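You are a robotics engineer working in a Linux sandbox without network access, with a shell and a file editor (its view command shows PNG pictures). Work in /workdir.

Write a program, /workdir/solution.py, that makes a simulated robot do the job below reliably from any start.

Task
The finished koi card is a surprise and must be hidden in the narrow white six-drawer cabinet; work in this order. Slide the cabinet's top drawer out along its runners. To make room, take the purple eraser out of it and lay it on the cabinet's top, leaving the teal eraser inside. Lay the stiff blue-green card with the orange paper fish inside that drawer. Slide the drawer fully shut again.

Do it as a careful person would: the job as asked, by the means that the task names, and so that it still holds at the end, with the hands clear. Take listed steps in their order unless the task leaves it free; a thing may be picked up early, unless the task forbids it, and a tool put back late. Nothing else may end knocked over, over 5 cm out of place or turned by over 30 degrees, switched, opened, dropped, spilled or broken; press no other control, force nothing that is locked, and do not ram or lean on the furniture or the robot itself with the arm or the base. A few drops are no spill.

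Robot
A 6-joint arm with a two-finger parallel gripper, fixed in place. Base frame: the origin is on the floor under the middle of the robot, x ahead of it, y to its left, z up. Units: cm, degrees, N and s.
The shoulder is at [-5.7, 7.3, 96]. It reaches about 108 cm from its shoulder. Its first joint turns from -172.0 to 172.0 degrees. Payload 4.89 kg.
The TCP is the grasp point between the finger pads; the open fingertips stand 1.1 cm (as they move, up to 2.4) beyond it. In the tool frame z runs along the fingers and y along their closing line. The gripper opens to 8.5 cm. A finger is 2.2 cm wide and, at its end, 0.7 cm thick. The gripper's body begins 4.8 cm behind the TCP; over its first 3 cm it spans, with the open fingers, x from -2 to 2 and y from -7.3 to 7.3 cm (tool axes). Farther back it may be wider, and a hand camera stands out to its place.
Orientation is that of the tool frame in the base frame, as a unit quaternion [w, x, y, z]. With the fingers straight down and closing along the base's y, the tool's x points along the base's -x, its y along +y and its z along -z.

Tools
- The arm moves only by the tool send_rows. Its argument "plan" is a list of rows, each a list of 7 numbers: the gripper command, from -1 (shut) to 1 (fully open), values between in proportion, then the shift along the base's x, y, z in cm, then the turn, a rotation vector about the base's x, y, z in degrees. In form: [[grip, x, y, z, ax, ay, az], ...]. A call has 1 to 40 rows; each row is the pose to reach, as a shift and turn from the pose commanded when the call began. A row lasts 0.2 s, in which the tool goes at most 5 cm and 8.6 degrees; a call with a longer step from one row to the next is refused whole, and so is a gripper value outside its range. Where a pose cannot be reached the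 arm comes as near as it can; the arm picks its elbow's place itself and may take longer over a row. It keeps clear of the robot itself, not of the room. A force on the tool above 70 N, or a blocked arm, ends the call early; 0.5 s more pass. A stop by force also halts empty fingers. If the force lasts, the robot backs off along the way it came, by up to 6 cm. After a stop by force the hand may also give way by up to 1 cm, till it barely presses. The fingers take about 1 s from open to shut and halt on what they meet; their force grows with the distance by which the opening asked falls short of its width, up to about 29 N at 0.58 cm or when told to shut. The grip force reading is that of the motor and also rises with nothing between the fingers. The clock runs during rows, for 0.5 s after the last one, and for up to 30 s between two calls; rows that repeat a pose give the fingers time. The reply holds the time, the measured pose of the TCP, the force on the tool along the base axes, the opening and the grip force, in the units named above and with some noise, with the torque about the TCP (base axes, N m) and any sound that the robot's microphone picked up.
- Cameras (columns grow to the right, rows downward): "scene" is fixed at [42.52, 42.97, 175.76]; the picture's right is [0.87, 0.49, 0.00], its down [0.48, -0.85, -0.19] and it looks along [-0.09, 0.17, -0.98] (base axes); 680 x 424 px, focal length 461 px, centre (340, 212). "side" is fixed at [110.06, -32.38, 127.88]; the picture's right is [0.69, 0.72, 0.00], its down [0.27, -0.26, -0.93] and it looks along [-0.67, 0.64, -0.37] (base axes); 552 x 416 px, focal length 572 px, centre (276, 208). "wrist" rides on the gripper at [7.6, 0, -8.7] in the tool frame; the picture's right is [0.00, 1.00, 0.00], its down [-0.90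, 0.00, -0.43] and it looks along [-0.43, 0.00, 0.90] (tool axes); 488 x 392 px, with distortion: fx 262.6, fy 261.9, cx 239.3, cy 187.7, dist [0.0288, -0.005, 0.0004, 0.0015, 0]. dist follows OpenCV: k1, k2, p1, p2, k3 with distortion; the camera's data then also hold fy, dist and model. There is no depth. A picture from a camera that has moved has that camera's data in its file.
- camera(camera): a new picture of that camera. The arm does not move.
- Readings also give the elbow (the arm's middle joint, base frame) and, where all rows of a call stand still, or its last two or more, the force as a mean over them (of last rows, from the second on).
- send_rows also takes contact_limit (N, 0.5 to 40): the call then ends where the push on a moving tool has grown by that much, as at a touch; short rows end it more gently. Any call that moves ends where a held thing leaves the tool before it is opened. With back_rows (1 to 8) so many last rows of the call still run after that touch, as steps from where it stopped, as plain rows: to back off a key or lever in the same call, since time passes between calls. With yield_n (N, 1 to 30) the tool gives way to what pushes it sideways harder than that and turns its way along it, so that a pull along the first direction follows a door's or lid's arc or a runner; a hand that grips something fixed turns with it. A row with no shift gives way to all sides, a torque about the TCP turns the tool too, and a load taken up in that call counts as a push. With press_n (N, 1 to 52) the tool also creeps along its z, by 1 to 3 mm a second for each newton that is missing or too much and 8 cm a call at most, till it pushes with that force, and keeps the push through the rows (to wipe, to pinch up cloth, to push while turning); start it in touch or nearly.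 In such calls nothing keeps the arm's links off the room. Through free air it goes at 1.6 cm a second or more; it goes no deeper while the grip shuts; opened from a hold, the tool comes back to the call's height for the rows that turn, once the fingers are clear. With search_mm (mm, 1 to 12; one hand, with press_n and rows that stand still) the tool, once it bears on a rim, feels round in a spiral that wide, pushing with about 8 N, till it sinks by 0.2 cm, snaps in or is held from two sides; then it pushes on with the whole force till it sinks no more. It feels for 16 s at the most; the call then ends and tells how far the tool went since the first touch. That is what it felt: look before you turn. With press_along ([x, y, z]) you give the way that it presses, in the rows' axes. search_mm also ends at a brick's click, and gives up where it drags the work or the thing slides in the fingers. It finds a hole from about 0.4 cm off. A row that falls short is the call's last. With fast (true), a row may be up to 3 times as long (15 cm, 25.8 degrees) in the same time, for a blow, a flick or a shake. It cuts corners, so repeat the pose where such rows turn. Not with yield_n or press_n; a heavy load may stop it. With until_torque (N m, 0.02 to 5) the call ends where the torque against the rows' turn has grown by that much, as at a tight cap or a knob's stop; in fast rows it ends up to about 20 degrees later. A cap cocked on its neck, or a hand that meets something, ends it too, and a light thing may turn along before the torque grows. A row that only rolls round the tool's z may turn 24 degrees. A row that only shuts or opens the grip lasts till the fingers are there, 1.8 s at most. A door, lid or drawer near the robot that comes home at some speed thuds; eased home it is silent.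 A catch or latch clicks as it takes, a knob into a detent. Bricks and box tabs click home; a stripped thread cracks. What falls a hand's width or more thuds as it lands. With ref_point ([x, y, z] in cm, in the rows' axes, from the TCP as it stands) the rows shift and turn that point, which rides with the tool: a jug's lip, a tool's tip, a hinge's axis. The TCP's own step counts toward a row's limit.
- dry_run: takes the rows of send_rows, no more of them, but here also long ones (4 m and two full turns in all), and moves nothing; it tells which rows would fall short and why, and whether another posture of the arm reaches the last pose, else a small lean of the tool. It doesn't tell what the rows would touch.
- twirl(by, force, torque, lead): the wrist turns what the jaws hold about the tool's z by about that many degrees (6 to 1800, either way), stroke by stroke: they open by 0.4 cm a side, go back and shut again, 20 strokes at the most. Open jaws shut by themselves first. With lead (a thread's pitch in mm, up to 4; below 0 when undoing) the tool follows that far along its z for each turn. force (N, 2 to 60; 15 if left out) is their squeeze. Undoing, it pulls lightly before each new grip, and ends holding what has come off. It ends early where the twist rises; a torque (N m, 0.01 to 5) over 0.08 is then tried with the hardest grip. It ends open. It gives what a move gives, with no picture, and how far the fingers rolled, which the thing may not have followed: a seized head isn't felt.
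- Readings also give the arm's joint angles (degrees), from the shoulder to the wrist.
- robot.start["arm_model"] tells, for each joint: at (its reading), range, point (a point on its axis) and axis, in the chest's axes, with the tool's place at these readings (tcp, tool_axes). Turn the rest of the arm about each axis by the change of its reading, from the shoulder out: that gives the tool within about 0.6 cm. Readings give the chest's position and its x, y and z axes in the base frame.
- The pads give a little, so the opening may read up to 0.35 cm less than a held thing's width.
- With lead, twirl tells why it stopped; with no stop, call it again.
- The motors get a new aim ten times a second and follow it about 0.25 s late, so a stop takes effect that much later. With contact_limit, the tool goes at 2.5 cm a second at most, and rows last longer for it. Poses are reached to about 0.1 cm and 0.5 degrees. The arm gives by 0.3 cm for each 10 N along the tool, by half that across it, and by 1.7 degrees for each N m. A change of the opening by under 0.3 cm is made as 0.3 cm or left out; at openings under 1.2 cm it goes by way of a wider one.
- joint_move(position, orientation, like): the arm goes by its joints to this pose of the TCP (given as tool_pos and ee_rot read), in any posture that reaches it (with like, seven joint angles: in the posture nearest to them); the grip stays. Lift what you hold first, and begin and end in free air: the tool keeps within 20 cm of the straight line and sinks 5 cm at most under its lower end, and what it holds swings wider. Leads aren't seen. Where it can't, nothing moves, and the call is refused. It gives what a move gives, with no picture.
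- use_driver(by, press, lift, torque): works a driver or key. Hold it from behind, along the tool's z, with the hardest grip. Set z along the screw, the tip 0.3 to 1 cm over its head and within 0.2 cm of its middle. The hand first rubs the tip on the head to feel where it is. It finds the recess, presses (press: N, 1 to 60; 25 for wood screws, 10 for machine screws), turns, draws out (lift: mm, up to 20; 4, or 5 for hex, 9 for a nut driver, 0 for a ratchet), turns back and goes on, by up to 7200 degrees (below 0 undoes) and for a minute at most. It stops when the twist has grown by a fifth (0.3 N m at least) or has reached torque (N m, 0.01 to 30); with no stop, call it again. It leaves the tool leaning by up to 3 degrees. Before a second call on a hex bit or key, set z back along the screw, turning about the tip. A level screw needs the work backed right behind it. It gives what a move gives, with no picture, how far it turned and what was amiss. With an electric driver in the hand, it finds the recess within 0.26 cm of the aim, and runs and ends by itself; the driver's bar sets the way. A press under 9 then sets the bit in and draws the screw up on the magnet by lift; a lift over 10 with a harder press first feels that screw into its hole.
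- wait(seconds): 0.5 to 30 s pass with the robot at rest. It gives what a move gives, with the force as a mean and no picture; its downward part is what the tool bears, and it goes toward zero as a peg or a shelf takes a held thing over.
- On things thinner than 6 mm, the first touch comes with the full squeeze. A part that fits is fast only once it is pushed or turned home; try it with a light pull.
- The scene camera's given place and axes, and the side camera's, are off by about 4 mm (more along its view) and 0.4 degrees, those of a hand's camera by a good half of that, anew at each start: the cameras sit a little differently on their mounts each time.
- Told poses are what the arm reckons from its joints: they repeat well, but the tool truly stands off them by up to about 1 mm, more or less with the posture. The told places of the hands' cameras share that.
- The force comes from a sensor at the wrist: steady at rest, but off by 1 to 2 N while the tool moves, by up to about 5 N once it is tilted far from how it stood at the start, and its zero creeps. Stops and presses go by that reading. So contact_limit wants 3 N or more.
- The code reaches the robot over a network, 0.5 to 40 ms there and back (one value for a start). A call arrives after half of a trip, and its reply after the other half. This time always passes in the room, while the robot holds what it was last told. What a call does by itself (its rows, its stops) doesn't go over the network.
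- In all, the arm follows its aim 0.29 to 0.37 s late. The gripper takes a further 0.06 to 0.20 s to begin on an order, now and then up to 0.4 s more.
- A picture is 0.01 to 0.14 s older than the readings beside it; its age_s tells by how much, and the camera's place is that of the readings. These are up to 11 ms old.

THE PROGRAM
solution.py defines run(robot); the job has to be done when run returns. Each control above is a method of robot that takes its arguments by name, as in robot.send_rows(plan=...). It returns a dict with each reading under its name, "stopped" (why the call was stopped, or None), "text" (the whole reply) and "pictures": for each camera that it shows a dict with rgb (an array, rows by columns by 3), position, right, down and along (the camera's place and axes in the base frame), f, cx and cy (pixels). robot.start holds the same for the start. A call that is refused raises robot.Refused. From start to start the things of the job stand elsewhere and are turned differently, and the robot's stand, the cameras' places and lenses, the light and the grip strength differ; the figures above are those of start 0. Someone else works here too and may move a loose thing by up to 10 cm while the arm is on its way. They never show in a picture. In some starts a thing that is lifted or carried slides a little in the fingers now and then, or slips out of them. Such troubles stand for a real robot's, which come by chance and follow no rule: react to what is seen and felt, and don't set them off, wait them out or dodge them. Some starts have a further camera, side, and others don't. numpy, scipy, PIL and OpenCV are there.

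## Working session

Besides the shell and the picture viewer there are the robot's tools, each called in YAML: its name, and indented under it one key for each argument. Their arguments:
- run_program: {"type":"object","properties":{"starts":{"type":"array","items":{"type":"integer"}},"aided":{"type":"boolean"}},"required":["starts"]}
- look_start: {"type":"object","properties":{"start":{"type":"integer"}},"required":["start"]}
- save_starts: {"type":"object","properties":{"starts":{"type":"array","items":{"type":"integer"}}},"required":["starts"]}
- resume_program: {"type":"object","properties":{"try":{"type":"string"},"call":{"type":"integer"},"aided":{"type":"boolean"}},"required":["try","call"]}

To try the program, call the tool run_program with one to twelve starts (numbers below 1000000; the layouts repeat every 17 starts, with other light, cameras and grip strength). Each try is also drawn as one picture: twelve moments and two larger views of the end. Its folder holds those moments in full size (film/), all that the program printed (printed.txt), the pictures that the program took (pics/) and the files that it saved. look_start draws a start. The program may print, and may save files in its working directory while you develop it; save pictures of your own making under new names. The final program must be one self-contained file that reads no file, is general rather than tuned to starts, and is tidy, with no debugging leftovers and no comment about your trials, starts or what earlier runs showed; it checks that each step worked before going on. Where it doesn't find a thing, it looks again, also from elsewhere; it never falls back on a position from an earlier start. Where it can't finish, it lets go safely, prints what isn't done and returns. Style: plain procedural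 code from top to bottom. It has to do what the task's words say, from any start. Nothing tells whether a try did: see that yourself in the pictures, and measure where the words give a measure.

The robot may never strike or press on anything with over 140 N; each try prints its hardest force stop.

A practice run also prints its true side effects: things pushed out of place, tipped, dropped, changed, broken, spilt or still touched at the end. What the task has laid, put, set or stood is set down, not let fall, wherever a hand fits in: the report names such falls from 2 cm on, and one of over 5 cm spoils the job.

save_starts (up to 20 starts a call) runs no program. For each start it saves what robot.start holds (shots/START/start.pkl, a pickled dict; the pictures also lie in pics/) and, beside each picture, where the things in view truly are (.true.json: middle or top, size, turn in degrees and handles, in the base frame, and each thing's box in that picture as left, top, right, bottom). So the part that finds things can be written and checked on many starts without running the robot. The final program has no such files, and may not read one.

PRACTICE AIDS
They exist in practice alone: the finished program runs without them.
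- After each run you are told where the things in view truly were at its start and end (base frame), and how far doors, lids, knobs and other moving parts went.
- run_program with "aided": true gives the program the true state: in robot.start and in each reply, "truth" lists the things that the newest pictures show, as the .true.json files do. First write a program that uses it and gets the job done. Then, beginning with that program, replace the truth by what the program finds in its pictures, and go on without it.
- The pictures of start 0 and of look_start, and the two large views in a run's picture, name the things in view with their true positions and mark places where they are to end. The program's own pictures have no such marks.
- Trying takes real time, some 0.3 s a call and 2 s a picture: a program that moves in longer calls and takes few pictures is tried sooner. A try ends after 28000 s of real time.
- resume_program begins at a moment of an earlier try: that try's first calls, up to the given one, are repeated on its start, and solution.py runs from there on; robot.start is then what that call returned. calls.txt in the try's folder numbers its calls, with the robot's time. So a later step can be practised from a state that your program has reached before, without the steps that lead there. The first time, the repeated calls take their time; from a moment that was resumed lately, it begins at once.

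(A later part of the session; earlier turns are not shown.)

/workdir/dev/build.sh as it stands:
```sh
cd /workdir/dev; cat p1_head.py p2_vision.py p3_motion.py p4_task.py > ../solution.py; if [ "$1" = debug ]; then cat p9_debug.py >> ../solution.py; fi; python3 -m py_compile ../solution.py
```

View /workdir/runs/021_start3/film.png

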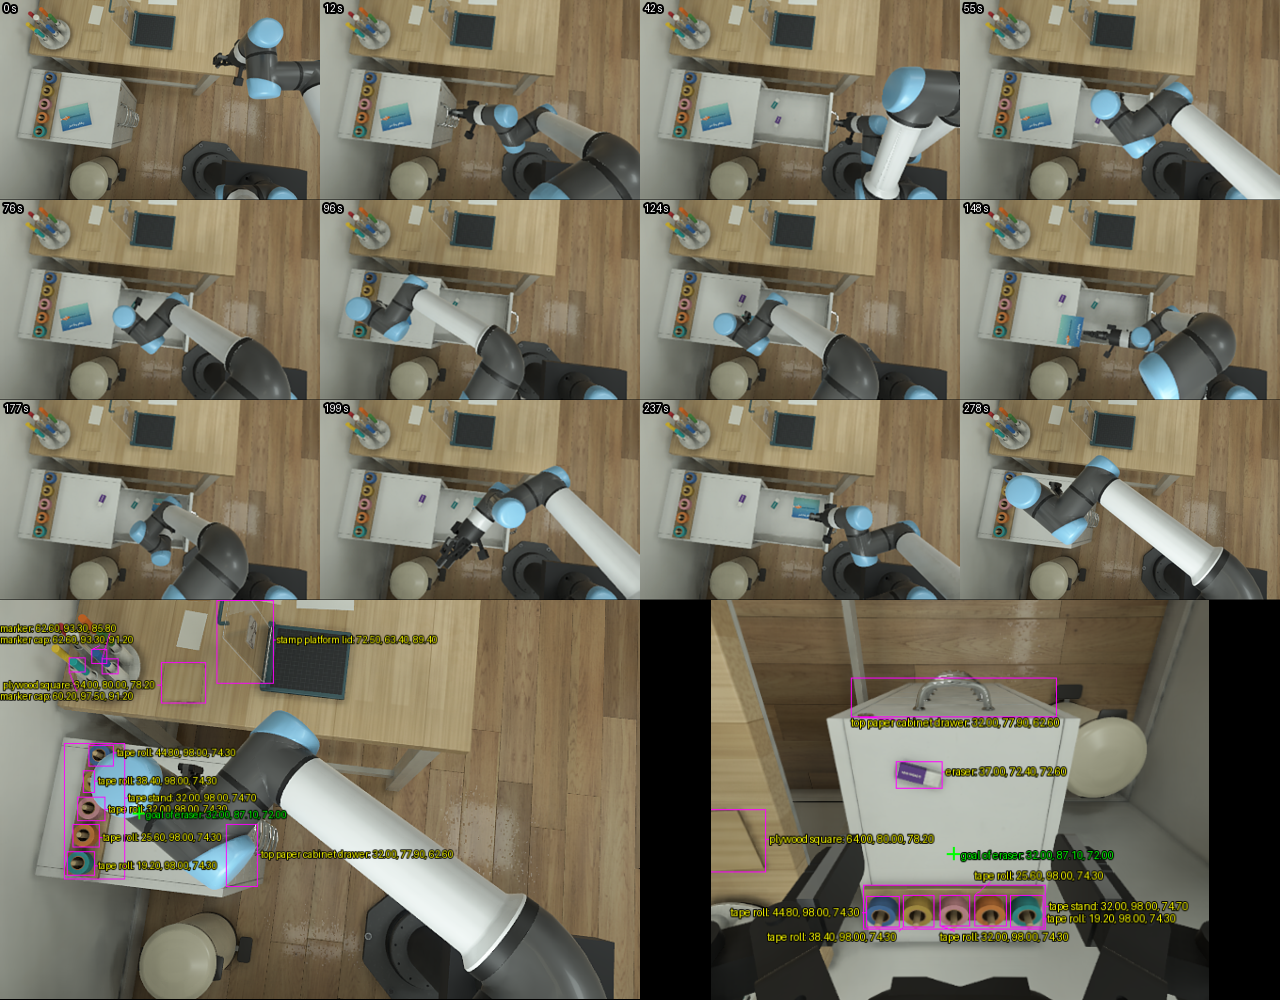

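```bash
cd /workdir && tail -32 runs/021_start3/log.txt | cut -c1-200; bash dev/build.sh && tail -4 solution.py && grep -n -i "truth\|debug\|open(" solution.py; python3 -m pyflakes solution.py 2>&1 | head
```

```text
 64 send set_grip<pinch_card<hide_card t156 p(-8.8,-3.10,73.71) F(1,1,-1.6) w0.36 g24 koi(-8.5,2.0,73.0,-2,t8)
 65 send lay_card<hide_card t164 p(-2.5,-19.29,77.77) F(-0,1,-0.7) w0.36 g24 koi(-0.4,-16.3,74.0,-42,t48)
 66 send lay_card<hide_card t170 p(-4.9,-23.24,78.49) F(0,1,-0.7) w0.36 g24 koi(-1.3,-23.3,74.8,-90,t45)
 67 send lay_card<hide_card t177 p(3.3,-23.25,68.89) F(0,0,-0.5) w0.36 g23 koi(6.9,-23.3,65.2,-90,t45)
 68 send lay_card<hide_card t179 p(3.2,-23.23,67.58) F(1,0,0.4) w0.36 g24 STOP 11: touch koi(6.9,-23.3,63.9,-90,t45)
 69 send set_grip<lay_card<hide_card t181 p(3.2,-23.23,67.58) F(1,0,-0.1) w1.58 g0
 70 send lay_card<hide_card t183 p(3.7,-23.25,67.07) F(1,0,0.5) w3.99 g0 koi(7.0,-23.3,62.9,-90,t32)
 71 send lay_card<hide_card t188 p(-0.9,-23.30,63.65) F(1,1,0.1) w3.99 g0 koi(6.1,-23.3,60.1,-90,t0)
 72 send shift<lay_card<hide_card t189 p(-1.0,-23.34,68.59) F(1,-0,-0.4) w3.99 g0
 73 send swing_wrist<travel<look_at_top<survey_top<se t197 p(0.0,-14.03,98.03) F(1,1,-1.3) w3.99 g0
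 74 join swing_wrist<travel<look_at_top<survey_top<se t200 p(-16.8,-12.22,105.86) F(3,1,-1.9) w3.99 g0
 75 join swing_wrist<travel<look_at_top<survey_top<se t202 p(0.0,-14.04,98.00) F(0,0,-0.4) w3.99 g0
 76 send travel<look_at_top<survey_top<seek_card<hide t207 p(-0.1,1.07,99.97) F(1,0,0.3) w8.51 g0
 77 came look_at_top<survey_top<seek_card<hide_card era(5.1,8.0,72.6,164,t0) koi(6.1,-23.3,60.1,-90,t0) era(7.1,-6.8,60.5,-25,t0)
 78 send travel<look_in_drawer<settle_card<seek_card< t210 p(0.0,-21.08,94.02) F(1,1,0.1) w8.51 g0
 79 came look_in_drawer<settle_card<seek_card<hide_ca era(5.1,8.0,72.6,164,t0) koi(6.1,-23.3,60.1,-90,t0) era(7.1,-6.8,60.5,-25,t0)
 80 send travel<settle_card<seek_card<hide_card t216 p(6.0,-23.39,77.98) F(1,0,0.5) w1.52 g0
 81 send settle_card<seek_card<hide_card t225 p(6.1,-23.39,63.40) F(0,-0,0.4) w1.52 g0
 82 send travel<look_in_drawer<settle_card<seek_card< t231 p(0.0,-21.02,93.93) F(2,0,-0.4) w8.51 g0
 83 came look_in_drawer<settle_card<seek_card<hide_ca era(5.1,8.0,72.6,164,t0) koi(6.1,-23.3,60.1,-90,t0) era(7.1,-6.8,60.5,-25,t0)
 84 send travel<take_handle<shut_drawer t237 p(-0.0,-27.97,84.06) F(-1,1,0.2) w3.2 g0
 85 send take_handle<shut_drawer t240 p(-0.1,-41.73,67.49) F(1,1,0.2) w3.2 g0
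 86 send take_handle<shut_drawer t242 p(0.0,-40.59,65.09) F(0,1,-0.2) w3.17 g0
 87 send set_grip<take_handle<shut_drawer t244 p(0.0,-40.58,65.16) F(1,2,2.7) w1.25 g28 era(7.1,-7.0,60.5,-25,t0)
 88 send slide_drawer<shut_drawer t256 p(0.1,-13.89,65.02) F(4,-2,0.0) w1.19 g28 koi(6.2,3.3,60.1,-90,t0) era(7.2,19.8,60.5,-25,t0)
 89 send slide_drawer<shut_drawer t260 p(0.1,-6.03,64.94) F(6,-1,-0.7) w1.19 g28 koi(6.2,11.2,60.1,-90,t0) era(7.2,27.7,60.5,-25,t0)
 90 send slide_drawer<shut_drawer t264 p(0.1,-4.38,64.93) F(4,-1,-0.6) w1.19 g28 STOP 17: touch [heard: click] koi(6.2,12.9,60.1,-90,t0) era(7.2,29.4,60.5,-25,t0)
 91 send set_grip<leave_handle<shut_drawer t266 p(0.1,-4.38,64.93) F(-0,1,-0.7) w3.23 g0
 92 send leave_handle<shut_drawer t269 p(-0.1,-10.59,71.47) F(1,1,-0.4) w3.23 g0
 93 send leave_handle<shut_drawer t271 p(0.0,-10.69,84.03) F(1,1,-0.5) w3.23 g0
 94 send travel<look_at_top<shut_drawer t278 p(-0.1,1.06,99.94) F(1,-0,-0.1) w8.51 g0
 95 came look_at_top<shut_drawer era(5.1,8.0,72.6,164,t0) koi(6.2,12.9,60.1,-90,t0)
        print('Done: the purple eraser lies on the cabinet and the card is shut in the top drawer.')
    except (GiveUp, robot.Refused) as reason:
        print(f'Stopped: {reason}. Not done: {", ".join(to_do)}.')
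        let_go(robot, tool_pose()[0][2] - FLOOR_Z)
python3.13: No module named pyflakes
```

run_program:
  starts: [3000,3001,3002,3003,3004,3005,3006,3007,3008,3009,3010,3011]
  aided: false

```text
start 3000: the program ran to its end; ended at 232 s after 85 calls; force stops 0; side effects: none; picture: runs/022_start3000/film.png
truly, at the start (base frame, cm): top paper cabinet drawer middle [32.0, 82.9, 62.6], slid to 0.0 (shut 0.0, open 36.5); paper cabinet top top [32.0, 92.1, 72.0], turned 0.0 degrees; koi slider card middle [25.6, 78.4, 72.2], turned 167.0 degrees; stamp platform middle [72.5, 56.5, 79.1], turned 0.0 degrees; stamp platform lid middle [72.5, 68.4, 89.4], turned to 105.0 degrees (shut -1.0, open 105.0); paper koi middle [29.5, 77.2, 72.5], slid to 0.0 (shut 0.0, open 8.6)
truly, at the end (base frame, cm): top paper cabinet drawer middle [32.0, 82.9, 62.6], slid to -0.0 (shut 0.0, open 36.5); eraser middle [38.8, 85.3, 72.6], turned 173.0 degrees; paper cabinet top top [32.0, 92.1, 72.0], turned 0.0 degrees; koi slider card middle [31.4, 85.7, 60.1], turned 110.0 degrees; plywood square middle [64.0, 85.0, 78.2], turned 3.0 degrees; paper koi middle [32.4, 81.9, 60.4], slid to 0.21 (shut 0.0, open 8.6); stamp platform lid middle [72.5, 68.4, 89.4], turned to 105.0 degrees (shut -1.0, open 105.0); tape roll middle [32.0, 103.0, 74.3], turned 0.0 degrees; tape roll middle [38.4, 103.0, 74.3], turned 0.0 degrees; marker cap middle [62.6, 98.3, 91.2], turned 0.0 degrees; tape roll middle [25.6, 103.0, 74.3], turned 0.0 degrees; tape stand middle [32.0, 103.0, 74.7], turned 0.0 degrees; tape roll middle [44.8, 103.0, 74.3], turned 0.0 degrees; marker cap middle [60.2, 102.5, 91.2], turned 0.0 degrees; tape roll middle [19.2, 103.0, 74.3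], turned 0.0 degrees; marker middle [62.6, 98.3, 85.8], turned 0.0 degrees
truly, parts that move: top paper cabinet drawer slides from 0 (shut) to 365 (open) mm: 0 at the start, 0 to 365 on the way, -0 at the end; stamp platform lid turns from -1 (shut) to 105 (open) degrees: 105 at the start, 105 to 105 on the way, 105 at the end; paper koi slides from 0 (shut) to 86 (open) mm: 0 at the start, 0 to 2.2 on the way, 2.1 at the end; second paper cabinet drawer slides from 0 (shut) to 365 (open) mm: 0 at the start, 0 to 0 on the way, 0 at the end; third paper cabinet drawer slides from 0 (shut) to 365 (open) mm: 0 at the start, 0 to 0 on the way, 0 at the end; fourth paper cabinet drawer slides from 0 (shut) to 365 (open) mm: 0 at the start, 0 to 0 on the way, 0 at the end
Done: the purple eraser lies on the cabinet and the card is shut in the top drawer.

start 3001: the program ran to its end; ended at 262 s after 92 calls; force stops 0; side effects: none; picture: runs/022_start3001/film.png
truly, at the start (base frame, cm): top paper cabinet drawer middle [32.0, 87.9, 62.6], slid to 0.0 (shut 0.0, open 36.5); paper cabinet top top [32.0, 97.1, 72.0], turned 0.0 degrees; koi slider card middle [37.1, 84.4, 72.2], turned 101.0 degrees
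truly, at the end (base frame, cm): top paper cabinet drawer middle [32.0, 87.9, 62.6], slid to 0.0 (shut 0.0, open 36.5); eraser middle [22.9, 86.2, 72.6], turned -142.0 degrees; paper cabinet top top [32.0, 97.1, 72.0], turned 0.0 degrees; koi slider card middle [38.2, 87.6, 60.1], turned 90.0 degrees; paper koi middle [37.8, 83.5, 60.4], slid to 0.0 (shut 0.0, open 8.6); plywood square middle [64.0, 90.0, 78.2], turned 3.0 degrees; tape roll middle [32.0, 108.0, 74.3], turned 0.0 degrees; stamp platform lid middle [72.5, 73.4, 89.4], turned to 105.0 degrees (shut -1.0, open 105.0); tape roll middle [38.4, 108.0, 74.3], turned 0.0 degrees; tape roll middle [25.6, 108.0, 74.3], turned 0.0 degrees; marker cap middle [62.6, 103.3, 91.2], turned 0.0 degrees; tape stand middle [32.0, 108.0, 74.7], turned 0.0 degrees; tape roll middle [44.8, 108.0, 74.3], turned 0.0 degrees; tape roll middle [19.2, 108.0, 74.3], turned 0.0 degrees; marker cap middle [60.2, 107.5, 91.2], turned 0.0 degrees; marker middle [62.6, 103.3, 85.8], turned 0.0 degrees
truly, parts that move: top paper cabinet drawer slides from 0 (shut) to 365 (open) mm: 0 at the start, 0 to 363.8 on the way, 0 at the end; paper koi slides from 0 (shut) to 86 (open) mm: 0 at the start, 0 to 0 on the way, 0 at the end; stamp platform lid turns from -1 (shut) to 105 (open) degrees: 105 at the start, 105 to 105 on the way, 105 at the end; second paper cabinet drawer slides from 0 (shut) to 365 (open) mm: 0 at the start, 0 to 0 on the way, 0 at the end; third paper cabinet drawer slides from 0 (shut) to 365 (open) mm: 0 at the start, 0 to 0 on the way, 0 at the end; fourth paper cabinet drawer slides from 0 (shut) to 365 (open) mm: 0 at the start, 0 to 0 on the way, 0 at the end
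Done: the purple eraser lies on the cabinet and the card is shut in the top drawer.

start 3002: the program ran to its end; ended at 249 s after 91 calls; force stops 0; side effects: none; picture: runs/022_start3002/film.png
truly, at the start (base frame, cm): top paper cabinet drawer middle [32.0, 87.9, 62.6], slid to 0.0 (shut 0.0, open 36.5); paper cabinet top top [32.0, 97.1, 72.0], turned 0.0 degrees; koi slider card middle [31.9, 91.9, 72.2], turned -154.0 degrees
truly, at the end (base frame, cm): top paper cabinet drawer middle [32.0, 87.9, 62.6], slid to -0.0 (shut 0.0, open 36.5); eraser middle [21.1, 82.5, 72.6], turned 101.0 degrees; paper cabinet top top [32.0, 97.1, 72.0], turned 0.0 degrees; koi slider card middle [37.7, 87.5, 60.1], turned 90.0 degrees; paper koi middle [37.3, 83.4, 60.4], slid to 0.0 (shut 0.0, open 8.6); plywood square middle [64.0, 90.0, 78.2], turned 3.0 degrees; tape roll middle [32.0, 108.0, 74.3], turned 0.0 degrees; stamp platform lid middle [72.5, 73.4, 89.4], turned to 105.0 degrees (shut -1.0, open 105.0); tape roll middle [38.4, 108.0, 74.3], turned 0.0 degrees; tape roll middle [25.6, 108.0, 74.3], turned 0.0 degrees; marker cap middle [62.6, 103.3, 91.2], turned 0.0 degrees; tape stand middle [32.0, 108.0, 74.7], turned 0.0 degrees; tape roll middle [44.8, 108.0, 74.3], turned 0.0 degrees; tape roll middle [19.2, 108.0, 74.3], turned 0.0 degrees; marker cap middle [60.2, 107.5, 91.2], turned 0.0 degrees; marker middle [62.6, 103.3, 85.8], turned 0.0 degrees
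truly, parts that move: top paper cabinet drawer slides from 0 (shut) to 365 (open) mm: 0 at the start, 0 to 362.6 on the way, -0 at the end; paper koi slides from 0 (shut) to 86 (open) mm: 0 at the start, 0 to 0 on the way, 0 at the end; stamp platform lid turns from -1 (shut) to 105 (open) degrees: 105 at the start, 105 to 105 on the way, 105 at the end; second paper cabinet drawer slides from 0 (shut) to 365 (open) mm: 0 at the start, 0 to 0 on the way, 0 at the end; third paper cabinet drawer slides from 0 (shut) to 365 (open) mm: 0 at the start, 0 to 0 on the way, 0 at the end; fourth paper cabinet drawer slides from 0 (shut) to 365 (open) mm: 0 at the start, 0 to 0 on the way, 0 at the end
Done: the purple eraser lies on the cabinet and the card is shut in the top drawer.

start 3003: the program ran to its end; ended at 266 s after 92 calls; force stops 0; side effects: none; picture: runs/022_start3003/film.png
truly, at the start (base frame, cm): top paper cabinet drawer middle [32.0, 87.9, 62.6], slid to 0.0 (shut 0.0, open 36.5); paper cabinet top top [32.0, 97.1, 72.0], turned 0.0 degrees; koi slider card middle [43.2, 93.7, 72.2], turned -65.0 degrees
truly, at the end (base frame, cm): top paper cabinet drawer middle [32.0, 87.9, 62.6], slid to -0.0 (shut 0.0, open 36.5); eraser middle [22.9, 86.3, 72.6], turned 180.0 degrees; paper cabinet top top [32.0, 97.1, 72.0], turned 0.0 degrees; koi slider card middle [38.3, 87.3, 60.1], turned -90.0 degrees; plywood square middle [64.0, 90.0, 78.2], turned 3.0 degrees; tape roll middle [32.0, 108.0, 74.3], turned 0.0 degrees; stamp platform lid middle [72.5, 73.4, 89.4], turned to 105.0 degrees (shut -1.0, open 105.0); tape roll middle [25.6, 108.0, 74.3], turned 0.0 degrees; tape roll middle [38.4, 108.0, 74.3],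 turned 0.0 degrees; marker cap middle [62.6, 103.3, 91.2], turned 0.0 degrees; tape stand middle [32.0, 108.0, 74.7], turned 0.0 degrees; paper koi middle [38.7, 91.4, 60.4], slid to 0.01 (shut 0.0, open 8.6); tape roll middle [19.2, 108.0, 74.3], turned 0.0 degrees; tape roll middle [44.8, 108.0, 74.3], turned 0.0 degrees; marker cap middle [60.2, 107.5, 91.2], turned 0.0 degrees; marker middle [62.6, 103.3, 85.8], turned 0.0 degrees
truly, parts that move: top paper cabinet drawer slides from 0 (shut) to 365 (open) mm: 0 at the start, 0 to 364.6 on the way, -0 at the end; paper koi slides from 0 (shut) to 86 (open) mm: 0 at the start, 0 to 0.1 on the way, 0.1 at the end; stamp platform lid turns from -1 (shut) to 105 (open) degrees: 105 at the start, 105 to 105 on the way, 105 at the end; second paper cabinet drawer slides from 0 (shut) to 365 (open) mm: 0 at the start, 0 to 0 on the way, 0 at the end; third paper cabinet drawer slides from 0 (shut) to 365 (open) mm: 0 at the start, 0 to 0 on the way, 0 at the end; fourth paper cabinet drawer slides from 0 (shut) to 365 (open) mm: 0 at the start, 0 to 0 on the way, 0 at the end; marker carousel turns from 0 (shut) to 360 (open) degrees: 0 at the start, 0 to 0 on the way, 0 at the end
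Done: the purple eraser lies on the cabinet and the card is shut in the top drawer.

start 3004: the program ran to its end; ended at 266 s after 93 calls; force stops 0; side effects: none; picture: runs/022_start3004/film.png
truly, at the start (base frame, cm): top paper cabinet drawer middle [27.0, 77.9, 62.6], slid to 0.0 (shut 0.0, open 36.5); paper cabinet top top [27.0, 87.1, 72.0], turned 0.0 degrees; koi slider card middle [22.1, 72.2, 72.2], turned -104.0 degrees; stamp platform middle [67.5, 51.5, 79.1], turned 0.0 degrees; stamp platform lid middle [67.5, 63.4, 89.4], turned to 105.0 degrees (shut -1.0, open 105.0)
truly, at the end (base frame, cm): top paper cabinet drawer middle [27.0, 77.9, 62.6], slid to 0.0 (shut 0.0, open 36.5); eraser middle [28.0, 84.4, 72.6], turned -28.0 degrees; paper cabinet top top [27.0, 87.1, 72.0], turned 0.0 degrees; koi slider card middle [33.2, 77.6, 60.1], turned 90.0 degrees; paper koi middle [32.8, 73.5, 60.4], slid to 0.0 (shut 0.0, open 8.6); plywood square middle [59.0, 80.0, 78.2], turned 3.0 degrees; tape roll middle [27.0, 98.0, 74.3], turned 0.0 degrees; stamp platform lid middle [67.5, 63.4, 89.4], turned to 105.0 degrees (shut -1.0, open 105.0); tape roll middle [33.4, 98.0, 74.3], turned 0.0 degrees; tape roll middle [20.6, 98.0, 74.3], turned 0.0 degrees; marker cap middle [57.6, 93.3, 91.2], turned 0.0 degrees; tape stand middle [27.0, 98.0, 74.7], turned 0.0 degrees; tape roll middle [39.8, 98.0, 74.3], turned 0.0 degrees; tape roll middle [14.2, 98.0, 74.3], turned 0.0 degrees; marker cap middle [55.2, 97.5, 91.2], turned 0.0 degrees; marker middle [57.6, 93.3, 85.8], turned 0.0 degrees
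truly, parts that move: top paper cabinet drawer slides from 0 (shut) to 365 (open) mm: 0 at the start, 0 to 364.8 on the way, 0 at the end; stamp platform lid turns from -1 (shut) to 105 (open) degrees: 105 at the start, 105 to 105 on the way, 105 at the end; paper koi slides from 0 (shut) to 86 (open) mm: 0 at the start, 0 to 0 on the way, 0 at the end; second paper cabinet drawer slides from 0 (shut) to 365 (open) mm: 0 at the start, 0 to 0 on the way, 0 at the end; third paper cabinet drawer slides from 0 (shut) to 365 (open) mm: 0 at the start, 0 to 0 on the way, 0 at the end; fourth paper cabinet drawer slides from 0 (shut) to 365 (open) mm: 0 at the start, 0 to 0 on the way, 0 at the end
Done: the purple eraser lies on the cabinet and the card is shut in the top drawer.

start 3005: the program ran to its end; ended at 269 s after 96 calls; force stops 0; side effects: none; picture: runs/022_start3005/film.png
truly, at the start (base frame, cm): top paper cabinet drawer middle [32.0, 82.9, 62.6], slid to 0.0 (shut 0.0, open 36.5); paper cabinet top top [32.0, 92.1, 72.0], turned 0.0 degrees; koi slider card middle [30.7, 76.0, 72.2], turned -67.0 degrees
truly, at the end (base frame, cm): top paper cabinet drawer middle [32.0, 82.9, 62.6], slid to -0.0 (shut 0.0, open 36.5); eraser middle [41.0, 83.5, 72.6], turned 16.0 degrees; paper cabinet top top [32.0, 92.1, 72.0], turned 0.0 degrees; koi slider card middle [33.1, 82.7, 60.1], turned -91.0 degrees; plywood square middle [64.0, 85.0, 78.2], turned 3.0 degrees; tape roll middle [32.0, 103.0, 74.3], turned 0.0 degrees; tape roll middle [25.6, 103.0, 74.3], turned 0.0 degrees; tape roll middle [38.4, 103.0, 74.3], turned 0.0 degrees; stamp platform lid middle [72.5, 68.4, 89.4], turned to 105.0 degrees (shut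 -1.0, open 105.0); marker cap middle [62.6, 98.3, 91.2], turned 0.0 degrees; tape stand middle [32.0, 103.0, 74.7], turned 0.0 degrees; paper koi middle [33.6, 86.8, 60.4], slid to 0.03 (shut 0.0, open 8.6); tape roll middle [19.2, 103.0, 74.3], turned 0.0 degrees; tape roll middle [44.8, 103.0, 74.3], turned 0.0 degrees; marker cap middle [60.2, 102.5, 91.2], turned 0.0 degrees; marker middle [62.6, 98.3, 85.8], turned 0.0 degrees
truly, parts that move: top paper cabinet drawer slides from 0 (shut) to 365 (open) mm: 0 at the start, 0 to 363 on the way, -0 at the end; paper koi slides from 0 (shut) to 86 (open) mm: 0 at the start, 0 to 0.3 on the way, 0.3 at the end; stamp platform lid turns from -1 (shut) to 105 (open) degrees: 105 at the start, 105 to 105 on the way, 105 at the end; second paper cabinet drawer slides from 0 (shut) to 365 (open) mm: 0 at the start, 0 to 0 on the way, 0 at the end; third paper cabinet drawer slides from 0 (shut) to 365 (open) mm: 0 at the start, 0 to 0 on the way, 0 at the end; fourth paper cabinet drawer slides from 0 (shut) to 365 (open) mm: 0 at the start, 0 to 0 on the way, 0 at the end
Done: the purple eraser lies on the cabinet and the card is shut in the top drawer.

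start 3006: the program ran to its end; ended at 259 s after 91 calls; force stops 0; side effects: none; picture: runs/022_start3006/film.png
truly, at the start (base frame, cm): top paper cabinet drawer middle [37.0, 82.9, 62.6], slid to 0.0 (shut 0.0, open 36.5); paper cabinet top top [37.0, 92.1, 72.0], turned 0.0 degrees; koi slider card middle [40.8, 81.5, 72.2], turned 67.0 degrees
truly, at the end (base frame, cm): top paper cabinet drawer middle [37.0, 82.9, 62.6], slid to -0.0 (shut 0.0, open 36.5); eraser middle [30.0, 85.5, 72.6], turned 165.0 degrees; paper cabinet top top [37.0, 92.1, 72.0], turned 0.0 degrees; koi slider card middle [43.6, 82.6, 60.1], turned -90.0 degrees; plywood square middle [69.0, 85.0, 78.2], turned 3.0 degrees; tape roll middle [37.0, 103.0, 74.3], turned 0.0 degrees; tape roll middle [43.4, 103.0, 74.3], turned 0.0 degrees; tape roll middle [30.6, 103.0, 74.3], turned 0.0 degrees; tape stand middle [37.0, 103.0, 74.7], turned 0.0 degrees; paper koi middle [44.0, 86.7, 60.4], slid to 0.01 (shut 0.0, open 8.6); tape roll middle [49.8, 103.0, 74.3], turned 0.0 degrees; tape roll middle [24.2, 103.0, 74.3], turned 0.0 degrees; marker cap middle [65.2, 102.5, 91.2], turned 0.0 degrees
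truly, parts that move: top paper cabinet drawer slides from 0 (shut) to 365 (open) mm: 0 at the start, 0 to 363.8 on the way, -0 at the end; paper koi slides from 0 (shut) to 86 (open) mm: 0 at the start, 0 to 0.1 on the way, 0.1 at the end; second paper cabinet drawer slides from 0 (shut) to 365 (open) mm: 0 at the start, 0 to 0 on the way, 0 at the end; third paper cabinet drawer slides from 0 (shut) to 365 (open) mm: 0 at the start, 0 to 0 on the way, 0 at the end; fourth paper cabinet drawer slides from 0 (shut) to 365 (open) mm: 0 at the start, 0 to 0 on the way, 0 at the end
Done: the purple eraser lies on the cabinet and the card is shut in the top drawer.

start 3007: the program ran to its end; ended at 259 s after 91 calls; force stops 0; side effects: none; picture: runs/022_start3007/film.png
truly, at the start (base frame, cm): top paper cabinet drawer middle [32.0, 87.9, 62.6], slid to 0.0 (shut 0.0, open 36.5); paper cabinet top top [32.0, 97.1, 72.0], turned 0.0 degrees; koi slider card middle [32.4, 89.0, 72.2], turned 10.0 degrees
truly, at the end (base frame, cm): top paper cabinet drawer middle [32.0, 87.9, 62.6], slid to -0.0 (shut 0.0, open 36.5); eraser middle [20.8, 80.0, 72.6], turned -48.0 degrees; paper cabinet top top [32.0, 97.1, 72.0], turned 0.0 degrees; koi slider card middle [38.5, 87.1, 60.1], turned -90.0 degrees; plywood square middle [64.0, 90.0, 78.2], turned 3.0 degrees; tape roll middle [32.0, 108.0, 74.3], turned 0.0 degrees; stamp platform lid middle [72.5, 73.4, 89.4], turned to 105.0 degrees (shut -1.0, open 105.0); tape roll middle [25.6, 108.0, 74.3], turned 0.0 degrees; tape roll middle [38.4, 108.0, 74.3], turned 0.0 degrees; tape stand middle [32.0, 108.0, 74.7], turned 0.0 degrees; paper koi middle [38.9, 91.2, 60.4],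 slid to 0.01 (shut 0.0, open 8.6); tape roll middle [19.2, 108.0, 74.3], turned 0.0 degrees; tape roll middle [44.8, 108.0, 74.3], turned 0.0 degrees; marker middle [62.6, 103.3, 85.8], turned 0.0 degrees
truly, parts that move: top paper cabinet drawer slides from 0 (shut) to 365 (open) mm: 0 at the start, 0 to 365 on the way, -0 at the end; paper koi slides from 0 (shut) to 86 (open) mm: 0 at the start, 0 to 0.1 on the way, 0.1 at the end; stamp platform lid turns from -1 (shut) to 105 (open) degrees: 105 at the start, 105 to 105 on the way, 105 at the end; second paper cabinet drawer slides from 0 (shut) to 365 (open) mm: 0 at the start, 0 to 0 on the way, 0 at the end; third paper cabinet drawer slides from 0 (shut) to 365 (open) mm: 0 at the start, 0 to 0 on the way, 0 at the end; fourth paper cabinet drawer slides from 0 (shut) to 365 (open) mm: 0 at the start, 0 to 0 on the way, 0 at the end
Done: the purple eraser lies on the cabinet and the card is shut in the top drawer.

start 3008: the program ran to its end; ended at 256 s after 91 calls; force stops 0; side effects: none; picture: runs/022_start3008/film.png
truly, at the start (base frame, cm): top paper cabinet drawer middle [32.0, 77.9, 62.6], slid to 0.0 (shut 0.0, open 36.5); paper cabinet top top [32.0, 87.1, 72.0], turned 0.0 degrees; koi slider card middle [42.8, 70.7, 72.2], turned 0.0 degrees
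truly, at the end (base frame, cm): top paper cabinet drawer middle [32.0, 77.9, 62.6], slid to -0.0 (shut 0.0, open 36.5); eraser middle [30.9, 82.4, 72.6], turned 143.0 degrees; paper cabinet top top [32.0, 87.1, 72.0], turned 0.0 degrees; koi slider card middle [39.5, 77.2, 60.1], turned -90.0 degrees; tape roll middle [32.0, 98.0, 74.3], turned 0.0 degrees; plywood square middle [64.0, 80.0, 78.2], turned 3.0 degrees; tape roll middle [25.6, 98.0, 74.3], turned 0.0 degrees; tape roll middle [38.4, 98.0, 74.3], turned 0.0 degrees; stamp platform lid middle [72.5, 63.4, 89.4], turned to 105.0 degrees (shut -1.0, open 105.0); tape stand middle [32.0, 98.0, 74.7], turned 0.0 degrees; marker cap middle [62.6, 93.3, 91.2], turned 0.0 degrees; tape roll middle [19.2, 98.0, 74.3], turned 0.0 degrees; paper koi middle [39.9, 81.3, 60.4], slid to 0.02 (shut 0.0, open 8.6); tape roll middle [44.8, 98.0, 74.3], turned 0.0 degrees; marker cap middle [60.2, 97.5, 91.2], turned 0.0 degrees; marker middle [62.6, 93.3, 85.8], turned 0.0 degrees
truly, parts that move: top paper cabinet drawer slides from 0 (shut) to 365 (open) mm: 0 at the start, 0 to 361.6 on the way, -0 at the end; paper koi slides from 0 (shut) to 86 (open) mm: 0 at the start, 0 to 0.2 on the way, 0.2 at the end; stamp platform lid turns from -1 (shut) to 105 (open) degrees: 105 at the start, 105 to 105 on the way, 105 at the end; second paper cabinet drawer slides from 0 (shut) to 365 (open) mm: 0 at the start, 0 to 0 on the way, 0 at the end; third paper cabinet drawer slides from 0 (shut) to 365 (open) mm: 0 at the start, 0 to 0 on the way, 0 at the end; fourth paper cabinet drawer slides from 0 (shut) to 365 (open) mm: 0 at the start, 0 to 0 on the way, 0 at the end
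Done: the purple eraser lies on the cabinet and the card is shut in the top drawer.

start 3009: the program ran to its end; ended at 266 s after 96 calls; force stops 0; side effects: none; picture: runs/022_start3009/film.png
truly, at the start (base frame, cm): top paper cabinet drawer middle [32.0, 87.9, 62.6], slid to 0.0 (shut 0.0, open 36.5); paper cabinet top top [32.0, 97.1, 72.0], turned 0.0 degrees; koi slider card middle [41.1, 81.3, 72.2], turned -35.0 degrees
truly, at the end (base frame, cm): top paper cabinet drawer middle [32.0, 87.9, 62.6], slid to -0.0 (shut 0.0, open 36.5); eraser middle [23.2, 86.2, 72.6], turned 37.0 degrees; paper cabinet top top [32.0, 97.1, 72.0], turned 0.0 degrees; koi slider card middle [32.3, 87.5, 60.1], turned -90.0 degrees; plywood square middle [64.0, 90.0, 78.2], turned 3.0 degrees; tape roll middle [32.0, 108.0, 74.3], turned 0.0 degrees; stamp platform lid middle [72.5, 73.4, 89.4], turned to 105.0 degrees (shut -1.0, open 105.0); tape roll middle [38.4, 108.0, 74.3], turned 0.0 degrees; tape roll middle [25.6, 108.0, 74.3], turned 0.0 degrees; marker cap middle [62.6, 103.3, 91.2], turned 0.0 degrees; tape stand middle [32.0, 108.0, 74.7], turned 0.0 degrees; paper koi middle [32.7, 91.5, 60.4], slid to 0.01 (shut 0.0, open 8.6); tape roll middle [44.8, 108.0, 74.3], turned 0.0 degrees; marker cap middle [60.2, 107.5, 91.2], turned 0.0 degrees; tape roll middle [19.2, 108.0, 74.3], turned 0.0 degrees; marker middle [62.6, 103.3, 85.8], turned 0.0 degrees
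truly, parts that move: top paper cabinet drawer slides from 0 (shut) to 365 (open) mm: 0 at the start, 0 to 365 on the way, -0 at the end; paper koi slides from 0 (shut) to 86 (open) mm: 0 at the start, 0 to 0.1 on the way, 0.1 at the end; stamp platform lid turns from -1 (shut) to 105 (open) degrees: 105 at the start, 105 to 105 on the way, 105 at the end; second paper cabinet drawer slides from 0 (shut) to 365 (open) mm: 0 at the start, 0 to 0 on the way, 0 at the end; third paper cabinet drawer slides from 0 (shut) to 365 (open) mm: 0 at the start, 0 to 0 on the way, 0 at the end; fourth paper cabinet drawer slides from 0 (shut) to 365 (open) mm: 0 at the start, 0 to 0 on the way, 0 at the end
Done: the purple eraser lies on the cabinet and the card is shut in the top drawer.

start 3010: the program ran to its end; ended at 259 s after 91 calls; force stops 0; side effects: none; picture: runs/022_start3010/film.png
truly, at the start (base frame, cm): top paper cabinet drawer middle [32.0, 82.9, 62.6], slid to 0.0 (shut 0.0, open 36.5); paper cabinet top top [32.0, 92.1, 72.0], turned 0.0 degrees; koi slider card middle [28.0, 84.7, 72.2], turned -124.0 degrees
truly, at the end (base frame, cm): top paper cabinet drawer middle [32.0, 82.9, 62.6], slid to -0.0 (shut 0.0, open 36.5); eraser middle [41.0, 81.2, 72.6], turned -14.0 degrees; paper cabinet top top [32.0, 92.1, 72.0], turned 0.0 degrees; koi slider card middle [38.0, 82.4, 60.1], turned 90.0 degrees; paper koi middle [37.7, 78.3, 60.4], slid to 0.0 (shut 0.0, open 8.6); plywood square middle [64.0, 85.0, 78.2], turned 3.0 degrees; tape roll middle [32.0, 103.0, 74.3], turned 0.0 degrees; stamp platform lid middle [72.5, 68.4, 89.4], turned to 105.0 degrees (shut -1.0, open 105.0); tape roll middle [25.6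, 103.0, 74.3], turned 0.0 degrees; tape roll middle [38.4, 103.0, 74.3], turned 0.0 degrees; tape stand middle [32.0, 103.0, 74.7], turned 0.0 degrees; tape roll middle [19.2, 103.0, 74.3], turned 0.0 degrees; tape roll middle [44.8, 103.0, 74.3], turned 0.0 degrees
truly, parts that move: top paper cabinet drawer slides from 0 (shut) to 365 (open) mm: 0 at the start, 0 to 363.9 on the way, -0 at the end; paper koi slides from 0 (shut) to 86 (open) mm: 0 at the start, 0 to 0 on the way, 0 at the end; stamp platform lid turns from -1 (shut) to 105 (open) degrees: 105 at the start, 105 to 105 on the way, 105 at the end; second paper cabinet drawer slides from 0 (shut) to 365 (open) mm: 0 at the start, 0 to 0 on the way, 0 at the end; third paper cabinet drawer slides from 0 (shut) to 365 (open) mm: 0 at the start, 0 to 0 on the way, 0 at the end; fourth paper cabinet drawer slides from 0 (shut) to 365 (open) mm: 0 at the start, 0 to 0 on the way, 0 at the end; marker carousel turns from 0 (shut) to 360 (open) degrees: 0 at the start, 0 to 0 on the way, 0 at the end
Done: the purple eraser lies on the cabinet and the card is shut in the top drawer.

start 3011: the program ran to its end; ended at 253 s after 87 calls; force stops 0; side effects: none; picture: runs/022_start3011/film.png
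truly, at the start (base frame, cm): top paper cabinet drawer middle [37.0, 82.9, 62.6], slid to 0.0 (shut 0.0, open 36.5); paper cabinet top top [37.0, 92.1, 72.0], turned 0.0 degrees; koi slider card middle [42.7, 75.4, 72.2], turned 96.0 degrees; stamp platform middle [77.5, 56.5, 79.1], turned 0.0 degrees; paper koi middle [42.7, 71.3, 72.5], slid to 0.0 (shut 0.0, open 8.6); stamp platform lid middle [77.5, 68.4, 89.4], turned to 105.0 degrees (shut -1.0, open 105.0)
truly, at the end (base frame, cm): top paper cabinet drawer middle [37.0, 82.9, 62.6], slid to -0.0 (shut 0.0, open 36.5); eraser middle [34.6, 86.8, 72.6], turned 169.0 degrees; paper cabinet top top [37.0, 92.1, 72.0], turned 0.0 degrees; koi slider card middle [34.7, 82.0, 60.1], turned 92.0 degrees; paper koi middle [34.5, 78.0, 60.4], slid to 0.06 (shut 0.0, open 8.6); plywood square middle [69.0, 85.0, 78.2], turned 3.0 degrees; stamp platform lid middle [77.5, 68.4, 89.4], turned to 105.0 degrees (shut -1.0, open 105.0); tape roll middle [37.0, 103.0, 74.3], turned 0.0 degrees; tape roll middle [30.6, 103.0, 74.3], turned 0.0 degrees; tape roll middle [43.4, 103.0, 74.3], turned 0.0 degrees; marker cap middle [67.6, 98.3, 91.2], turned 0.0 degrees; tape stand middle [37.0, 103.0, 74.7], turned 0.0 degrees; tape roll middle [24.2, 103.0, 74.3], turned 0.0 degrees; tape roll middle [49.8, 103.0, 74.3], turned 0.0 degrees; marker cap middle [65.2, 102.5, 91.2], turned 0.0 degrees; marker middle [67.6, 98.3, 85.8], turned 0.0 degrees
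truly, parts that move: top paper cabinet drawer slides from 0 (shut) to 365 (open) mm: 0 at the start, 0 to 365 on the way, -0 at the end; paper koi slides from 0 (shut) to 86 (open) mm: 0 at the start, 0 to 0.7 on the way, 0.6 at the end; stamp platform lid turns from -1 (shut) to 105 (open) degrees: 105 at the start, 105 to 105 on the way, 105 at the end; second paper cabinet drawer slides from 0 (shut) to 365 (open) mm: 0 at the start, 0 to 0 on the way, 0 at the end; third paper cabinet drawer slides from 0 (shut) to 365 (open) mm: 0 at the start, 0 to 0 on the way, 0 at the end; fourth paper cabinet drawer slides from 0 (shut) to 365 (open) mm: 0 at the start, 0 to 0 on the way, 0 at the end
Done: the purple eraser lies on the cabinet and the card is shut in the top drawer.
```

```bash
cd /workdir && ls runs/022_start3000 && cut -c1-260 runs/022_start3000/calls.txt | sed -n 52,75p; echo; grep -l -i "thud\|left the tool\|slip" runs/022_*/calls.txt; grep -i -h -o "heard[^;]*" runs/022_*/calls.txt | sort | uniq -c
```

```text
calls.txt
film
film.png
pics
printed.txt
solution.py
52 126.2 s send_rows
53 126.2 s camera
54 129.1 s send_rows
55 129.2 s camera
56 134.1 s send_rows
57 136.7 s joint_move
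58 139.2 s joint_move
59 141.5 s send_rows
60 141.5 s camera
61 144.6 s send_rows
62 148.6 s send_rows
63 150.7 s send_rows
64 152.7 s send_rows
65 161.1 s send_rows
66 164.7 s send_rows
67 171.0 s send_rows
68 173.5 s joint_move
69 176.1 s joint_move
70 181.9 s send_rows
71 181.9 s camera
72 184.8 s send_rows
73 184.8 s camera
74 191.2 s send_rows
75 194.4 s send_rows
```

View /workdir/runs/022_start3000/film.png

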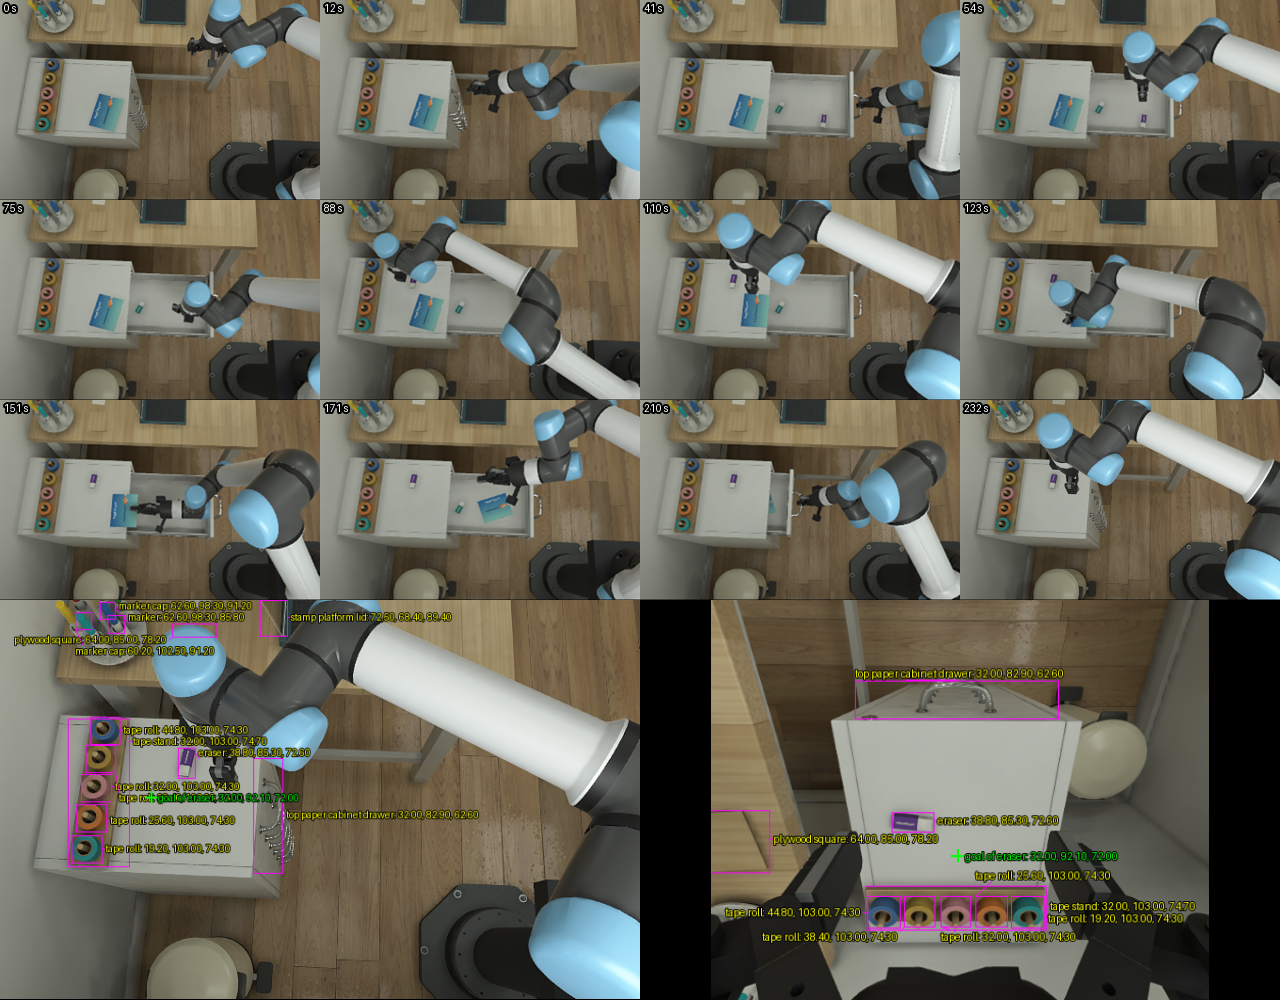

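```bash
cd /workdir && sed -n 55,78p runs/022_start3011/calls.txt | paste -sd' ' ; echo; sed -n 58,80p runs/022_start3010/calls.txt | paste -sd' '; cp solution.py dev/final_v1.py; md5sum solution.py; cat > solution.py <<'P'
def run(robot):
    print(robot.start['text'][:900])
    print(robot.start['stopped'])
    for t in robot.start.get('truth', []):
        if 'koi' in t['name'] or 'eraser' in t['name']: print(t['name'], t.get('centre'))
P
```

```text
55 143.5 s send_rows 56 143.5 s camera 57 148.4 s send_rows 58 151.0 s joint_move 59 153.6 s joint_move 60 156.1 s send_rows 61 156.1 s camera 62 159.3 s send_rows 63 163.6 s send_rows 64 165.7 s send_rows 65 167.7 s send_rows 66 176.2 s send_rows 67 181.1 s send_rows 68 183.8 s send_rows 69 191.1 s send_rows 70 193.7 s joint_move 71 196.3 s joint_move 72 202.2 s send_rows 73 202.2 s camera 74 205.2 s send_rows 75 205.2 s camera 76 211.7 s send_rows 77 215.0 s send_rows 78 217.1 s send_rows

58 145.2 s joint_move 59 147.4 s send_rows 60 147.5 s camera 61 150.5 s send_rows 62 154.8 s send_rows 63 156.6 s send_rows 64 158.4 s send_rows 65 166.8 s send_rows 66 171.7 s send_rows 67 178.6 s send_rows 68 181.8 s send_rows 69 183.4 s send_rows 70 184.9 s send_rows 71 189.5 s send_rows 72 191.3 s send_rows 73 198.7 s send_rows 74 201.3 s joint_move 75 203.8 s joint_move 76 209.0 s send_rows 77 209.1 s camera 78 211.9 s send_rows 79 212.0 s camera 80 218.3 s send_rows
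06b36078531f588592b084b1e77c3d6a  solution.py
```

resume_program:
  try: "022_start3000"
  call: 66

```text
start 3000: the program ran to its end; ended at 165 s after 0 calls; force stops 0; side effects: none; picture: runs/023_start3000/film.png
truly, at the start (base frame, cm): top paper cabinet drawer middle [32.0, 82.9, 62.6], slid to 0.0 (shut 0.0, open 36.5); paper cabinet top top [32.0, 92.1, 72.0], turned 0.0 degrees; koi slider card middle [25.6, 78.4, 72.2], turned 167.0 degrees; stamp platform middle [72.5, 56.5, 79.1], turned 0.0 degrees; stamp platform lid middle [72.5, 68.4, 89.4], turned to 105.0 degrees (shut -1.0, open 105.0); paper koi middle [29.5, 77.2, 72.5], slid to 0.0 (shut 0.0, open 8.6)
truly, at the end (base frame, cm): top paper cabinet drawer middle [32.0, 46.5, 62.6], slid to 36.38 (shut 0.0, open 36.5); eraser middle [38.8, 85.3, 72.6], turned 173.0 degrees; paper cabinet top top [32.0, 92.1, 72.0], turned 0.0 degrees; koi slider card middle [31.4, 49.3, 60.1], turned 110.0 degrees; top paper cabinet drawer inside top [32.0, 54.8, 59.9], turned 0.0 degrees; paper koi middle [32.4, 45.6, 60.4], slid to 0.22 (shut 0.0, open 8.6); eraser middle [30.9, 65.6, 60.5], turned -25.0 degrees
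truly, parts that move: top paper cabinet drawer slides from 0 (shut) to 365 (open) mm: 0 at the start, 0 to 363.8 on the way, 363.8 at the end; stamp platform lid turns from -1 (shut) to 105 (open) degrees: 105 at the start, 105 to 105 on the way, 105 at the end; paper koi slides from 0 (shut) to 86 (open) mm: 0 at the start, 0 to 2.2 on the way, 2.2 at the end; second paper cabinet drawer slides from 0 (shut) to 365 (open) mm: 0 at the start, 0 to 0 on the way, 0 at the end; third paper cabinet drawer slides from 0 (shut) to 365 (open) mm: 0 at the start, 0 to 0 on the way, 0 at the end; fourth paper cabinet drawer slides from 0 (shut) to 365 (open) mm: 0 at the start, 0 to 0 on the way, 0 at the end
time_s: 164.7
tool_pos: [28.03, 46.72, 78.31]
ee_rot: [0.219, 0.607, 0.714, 0.272]
force: [0.5, 0.7, 1.1]
moment: [-0.09, 0.14, -0.07]
gripper_width: 0.0
finger_force: 31.1
joint angles: [64.0, 35.9, 0.0, 102.4, -14.4, -121.7, -43.1]
elbow: [16.3, 22.71, 130.39]
joints allow a turn about the tool's z of: [210.0, -130.0]
chest position: [0.01, -0.02, 96.0]
chest axes: [[1.0, 0.0, -0.0001], [0.0, 1.0, 0.0001], [0.0001, -0.0001, 1.0]]
stopped in row 16: the held thing left the tool; the commanded pose is now the measured one
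stopped in row 16: the held thing left the tool; the commanded pose is now the measured one
```

resume_program:
  try: "022_start3011"
  call: 68

```text
start 3011: the program ran to its end; ended at 184 s after 0 calls; force stops 0; side effects: none; picture: runs/024_start3011/film.png
truly, at the start (base frame, cm): top paper cabinet drawer middle [37.0, 82.9, 62.6], slid to 0.0 (shut 0.0, open 36.5); paper cabinet top top [37.0, 92.1, 72.0], turned 0.0 degrees; koi slider card middle [42.7, 75.4, 72.2], turned 96.0 degrees; stamp platform middle [77.5, 56.5, 79.1], turned 0.0 degrees; paper koi middle [42.7, 71.3, 72.5], slid to 0.0 (shut 0.0, open 8.6); stamp platform lid middle [77.5, 68.4, 89.4], turned to 105.0 degrees (shut -1.0, open 105.0)
truly, at the end (base frame, cm): top paper cabinet drawer middle [37.0, 46.6, 62.6], slid to 36.37 (shut 0.0, open 36.5); eraser middle [34.6, 86.8, 72.6], turned 169.0 degrees; paper cabinet top top [37.0, 92.1, 72.0], turned 0.0 degrees; koi slider card middle [34.7, 45.6, 60.1], turned 92.0 degrees; top paper cabinet drawer inside top [37.0, 54.8, 59.9], turned 0.0 degrees; paper koi middle [34.5, 41.6, 60.4], slid to 0.07 (shut 0.0, open 8.6); eraser middle [40.2, 65.6, 60.5], turned -26.0 degrees; second paper cabinet drawer middle [37.0, 82.9, 51.3], slid to 0.0 (shut 0.0, open 36.5)
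truly, parts that move: top paper cabinet drawer slides from 0 (shut) to 365 (open) mm: 0 at the start, 0 to 363.7 on the way, 363.7 at the end; paper koi slides from 0 (shut) to 86 (open) mm: 0 at the start, 0 to 0.7 on the way, 0.7 at the end; stamp platform lid turns from -1 (shut) to 105 (open) degrees: 105 at the start, 105 to 105 on the way, 105 at the end; second paper cabinet drawer slides from 0 (shut) to 365 (open) mm: 0 at the start, 0 to 0 on the way, 0 at the end; third paper cabinet drawer slides from 0 (shut) to 365 (open) mm: 0 at the start, 0 to 0 on the way, 0 at the end; fourth paper cabinet drawer slides from 0 (shut) to 365 (open) mm: 0 at the start, 0 to 0 on the way, 0 at the end
time_s: 183.8
tool_pos: [32.0, 45.65, 72.92]
ee_rot: [0.27, 0.656, 0.651, 0.271]
force: [-2.2, -0.4, 0.2]
moment: [0.04, -0.21, 0.07]
gripper_width: 0.0
finger_force: 21.9
joint angles: [62.2, 45.5, 0.0, 98.0, -11.5, -128.7, -36.3]
elbow: [19.52, 27.2, 125.8]
joints allow a turn about the tool's z of: [210.0, -130.0]
chest position: [0.01, 0.0, 96.0]
chest axes: [[1.0, 0.0, 0.0], [0.0, 1.0, 0.0], [0.0, 0.0, 1.0]]
stopped in row 8: the held thing left the tool; the commanded pose is now the measured one
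stopped in row 8: the held thing left the tool; the commanded pose is now the measured one
```

```bash
cd /workdir && bash dev/build.sh && md5sum solution.py dev/final_v1.py
```

```text
06b36078531f588592b084b1e77c3d6a  solution.py
06b36078531f588592b084b1e77c3d6a  dev/final_v1.py
```

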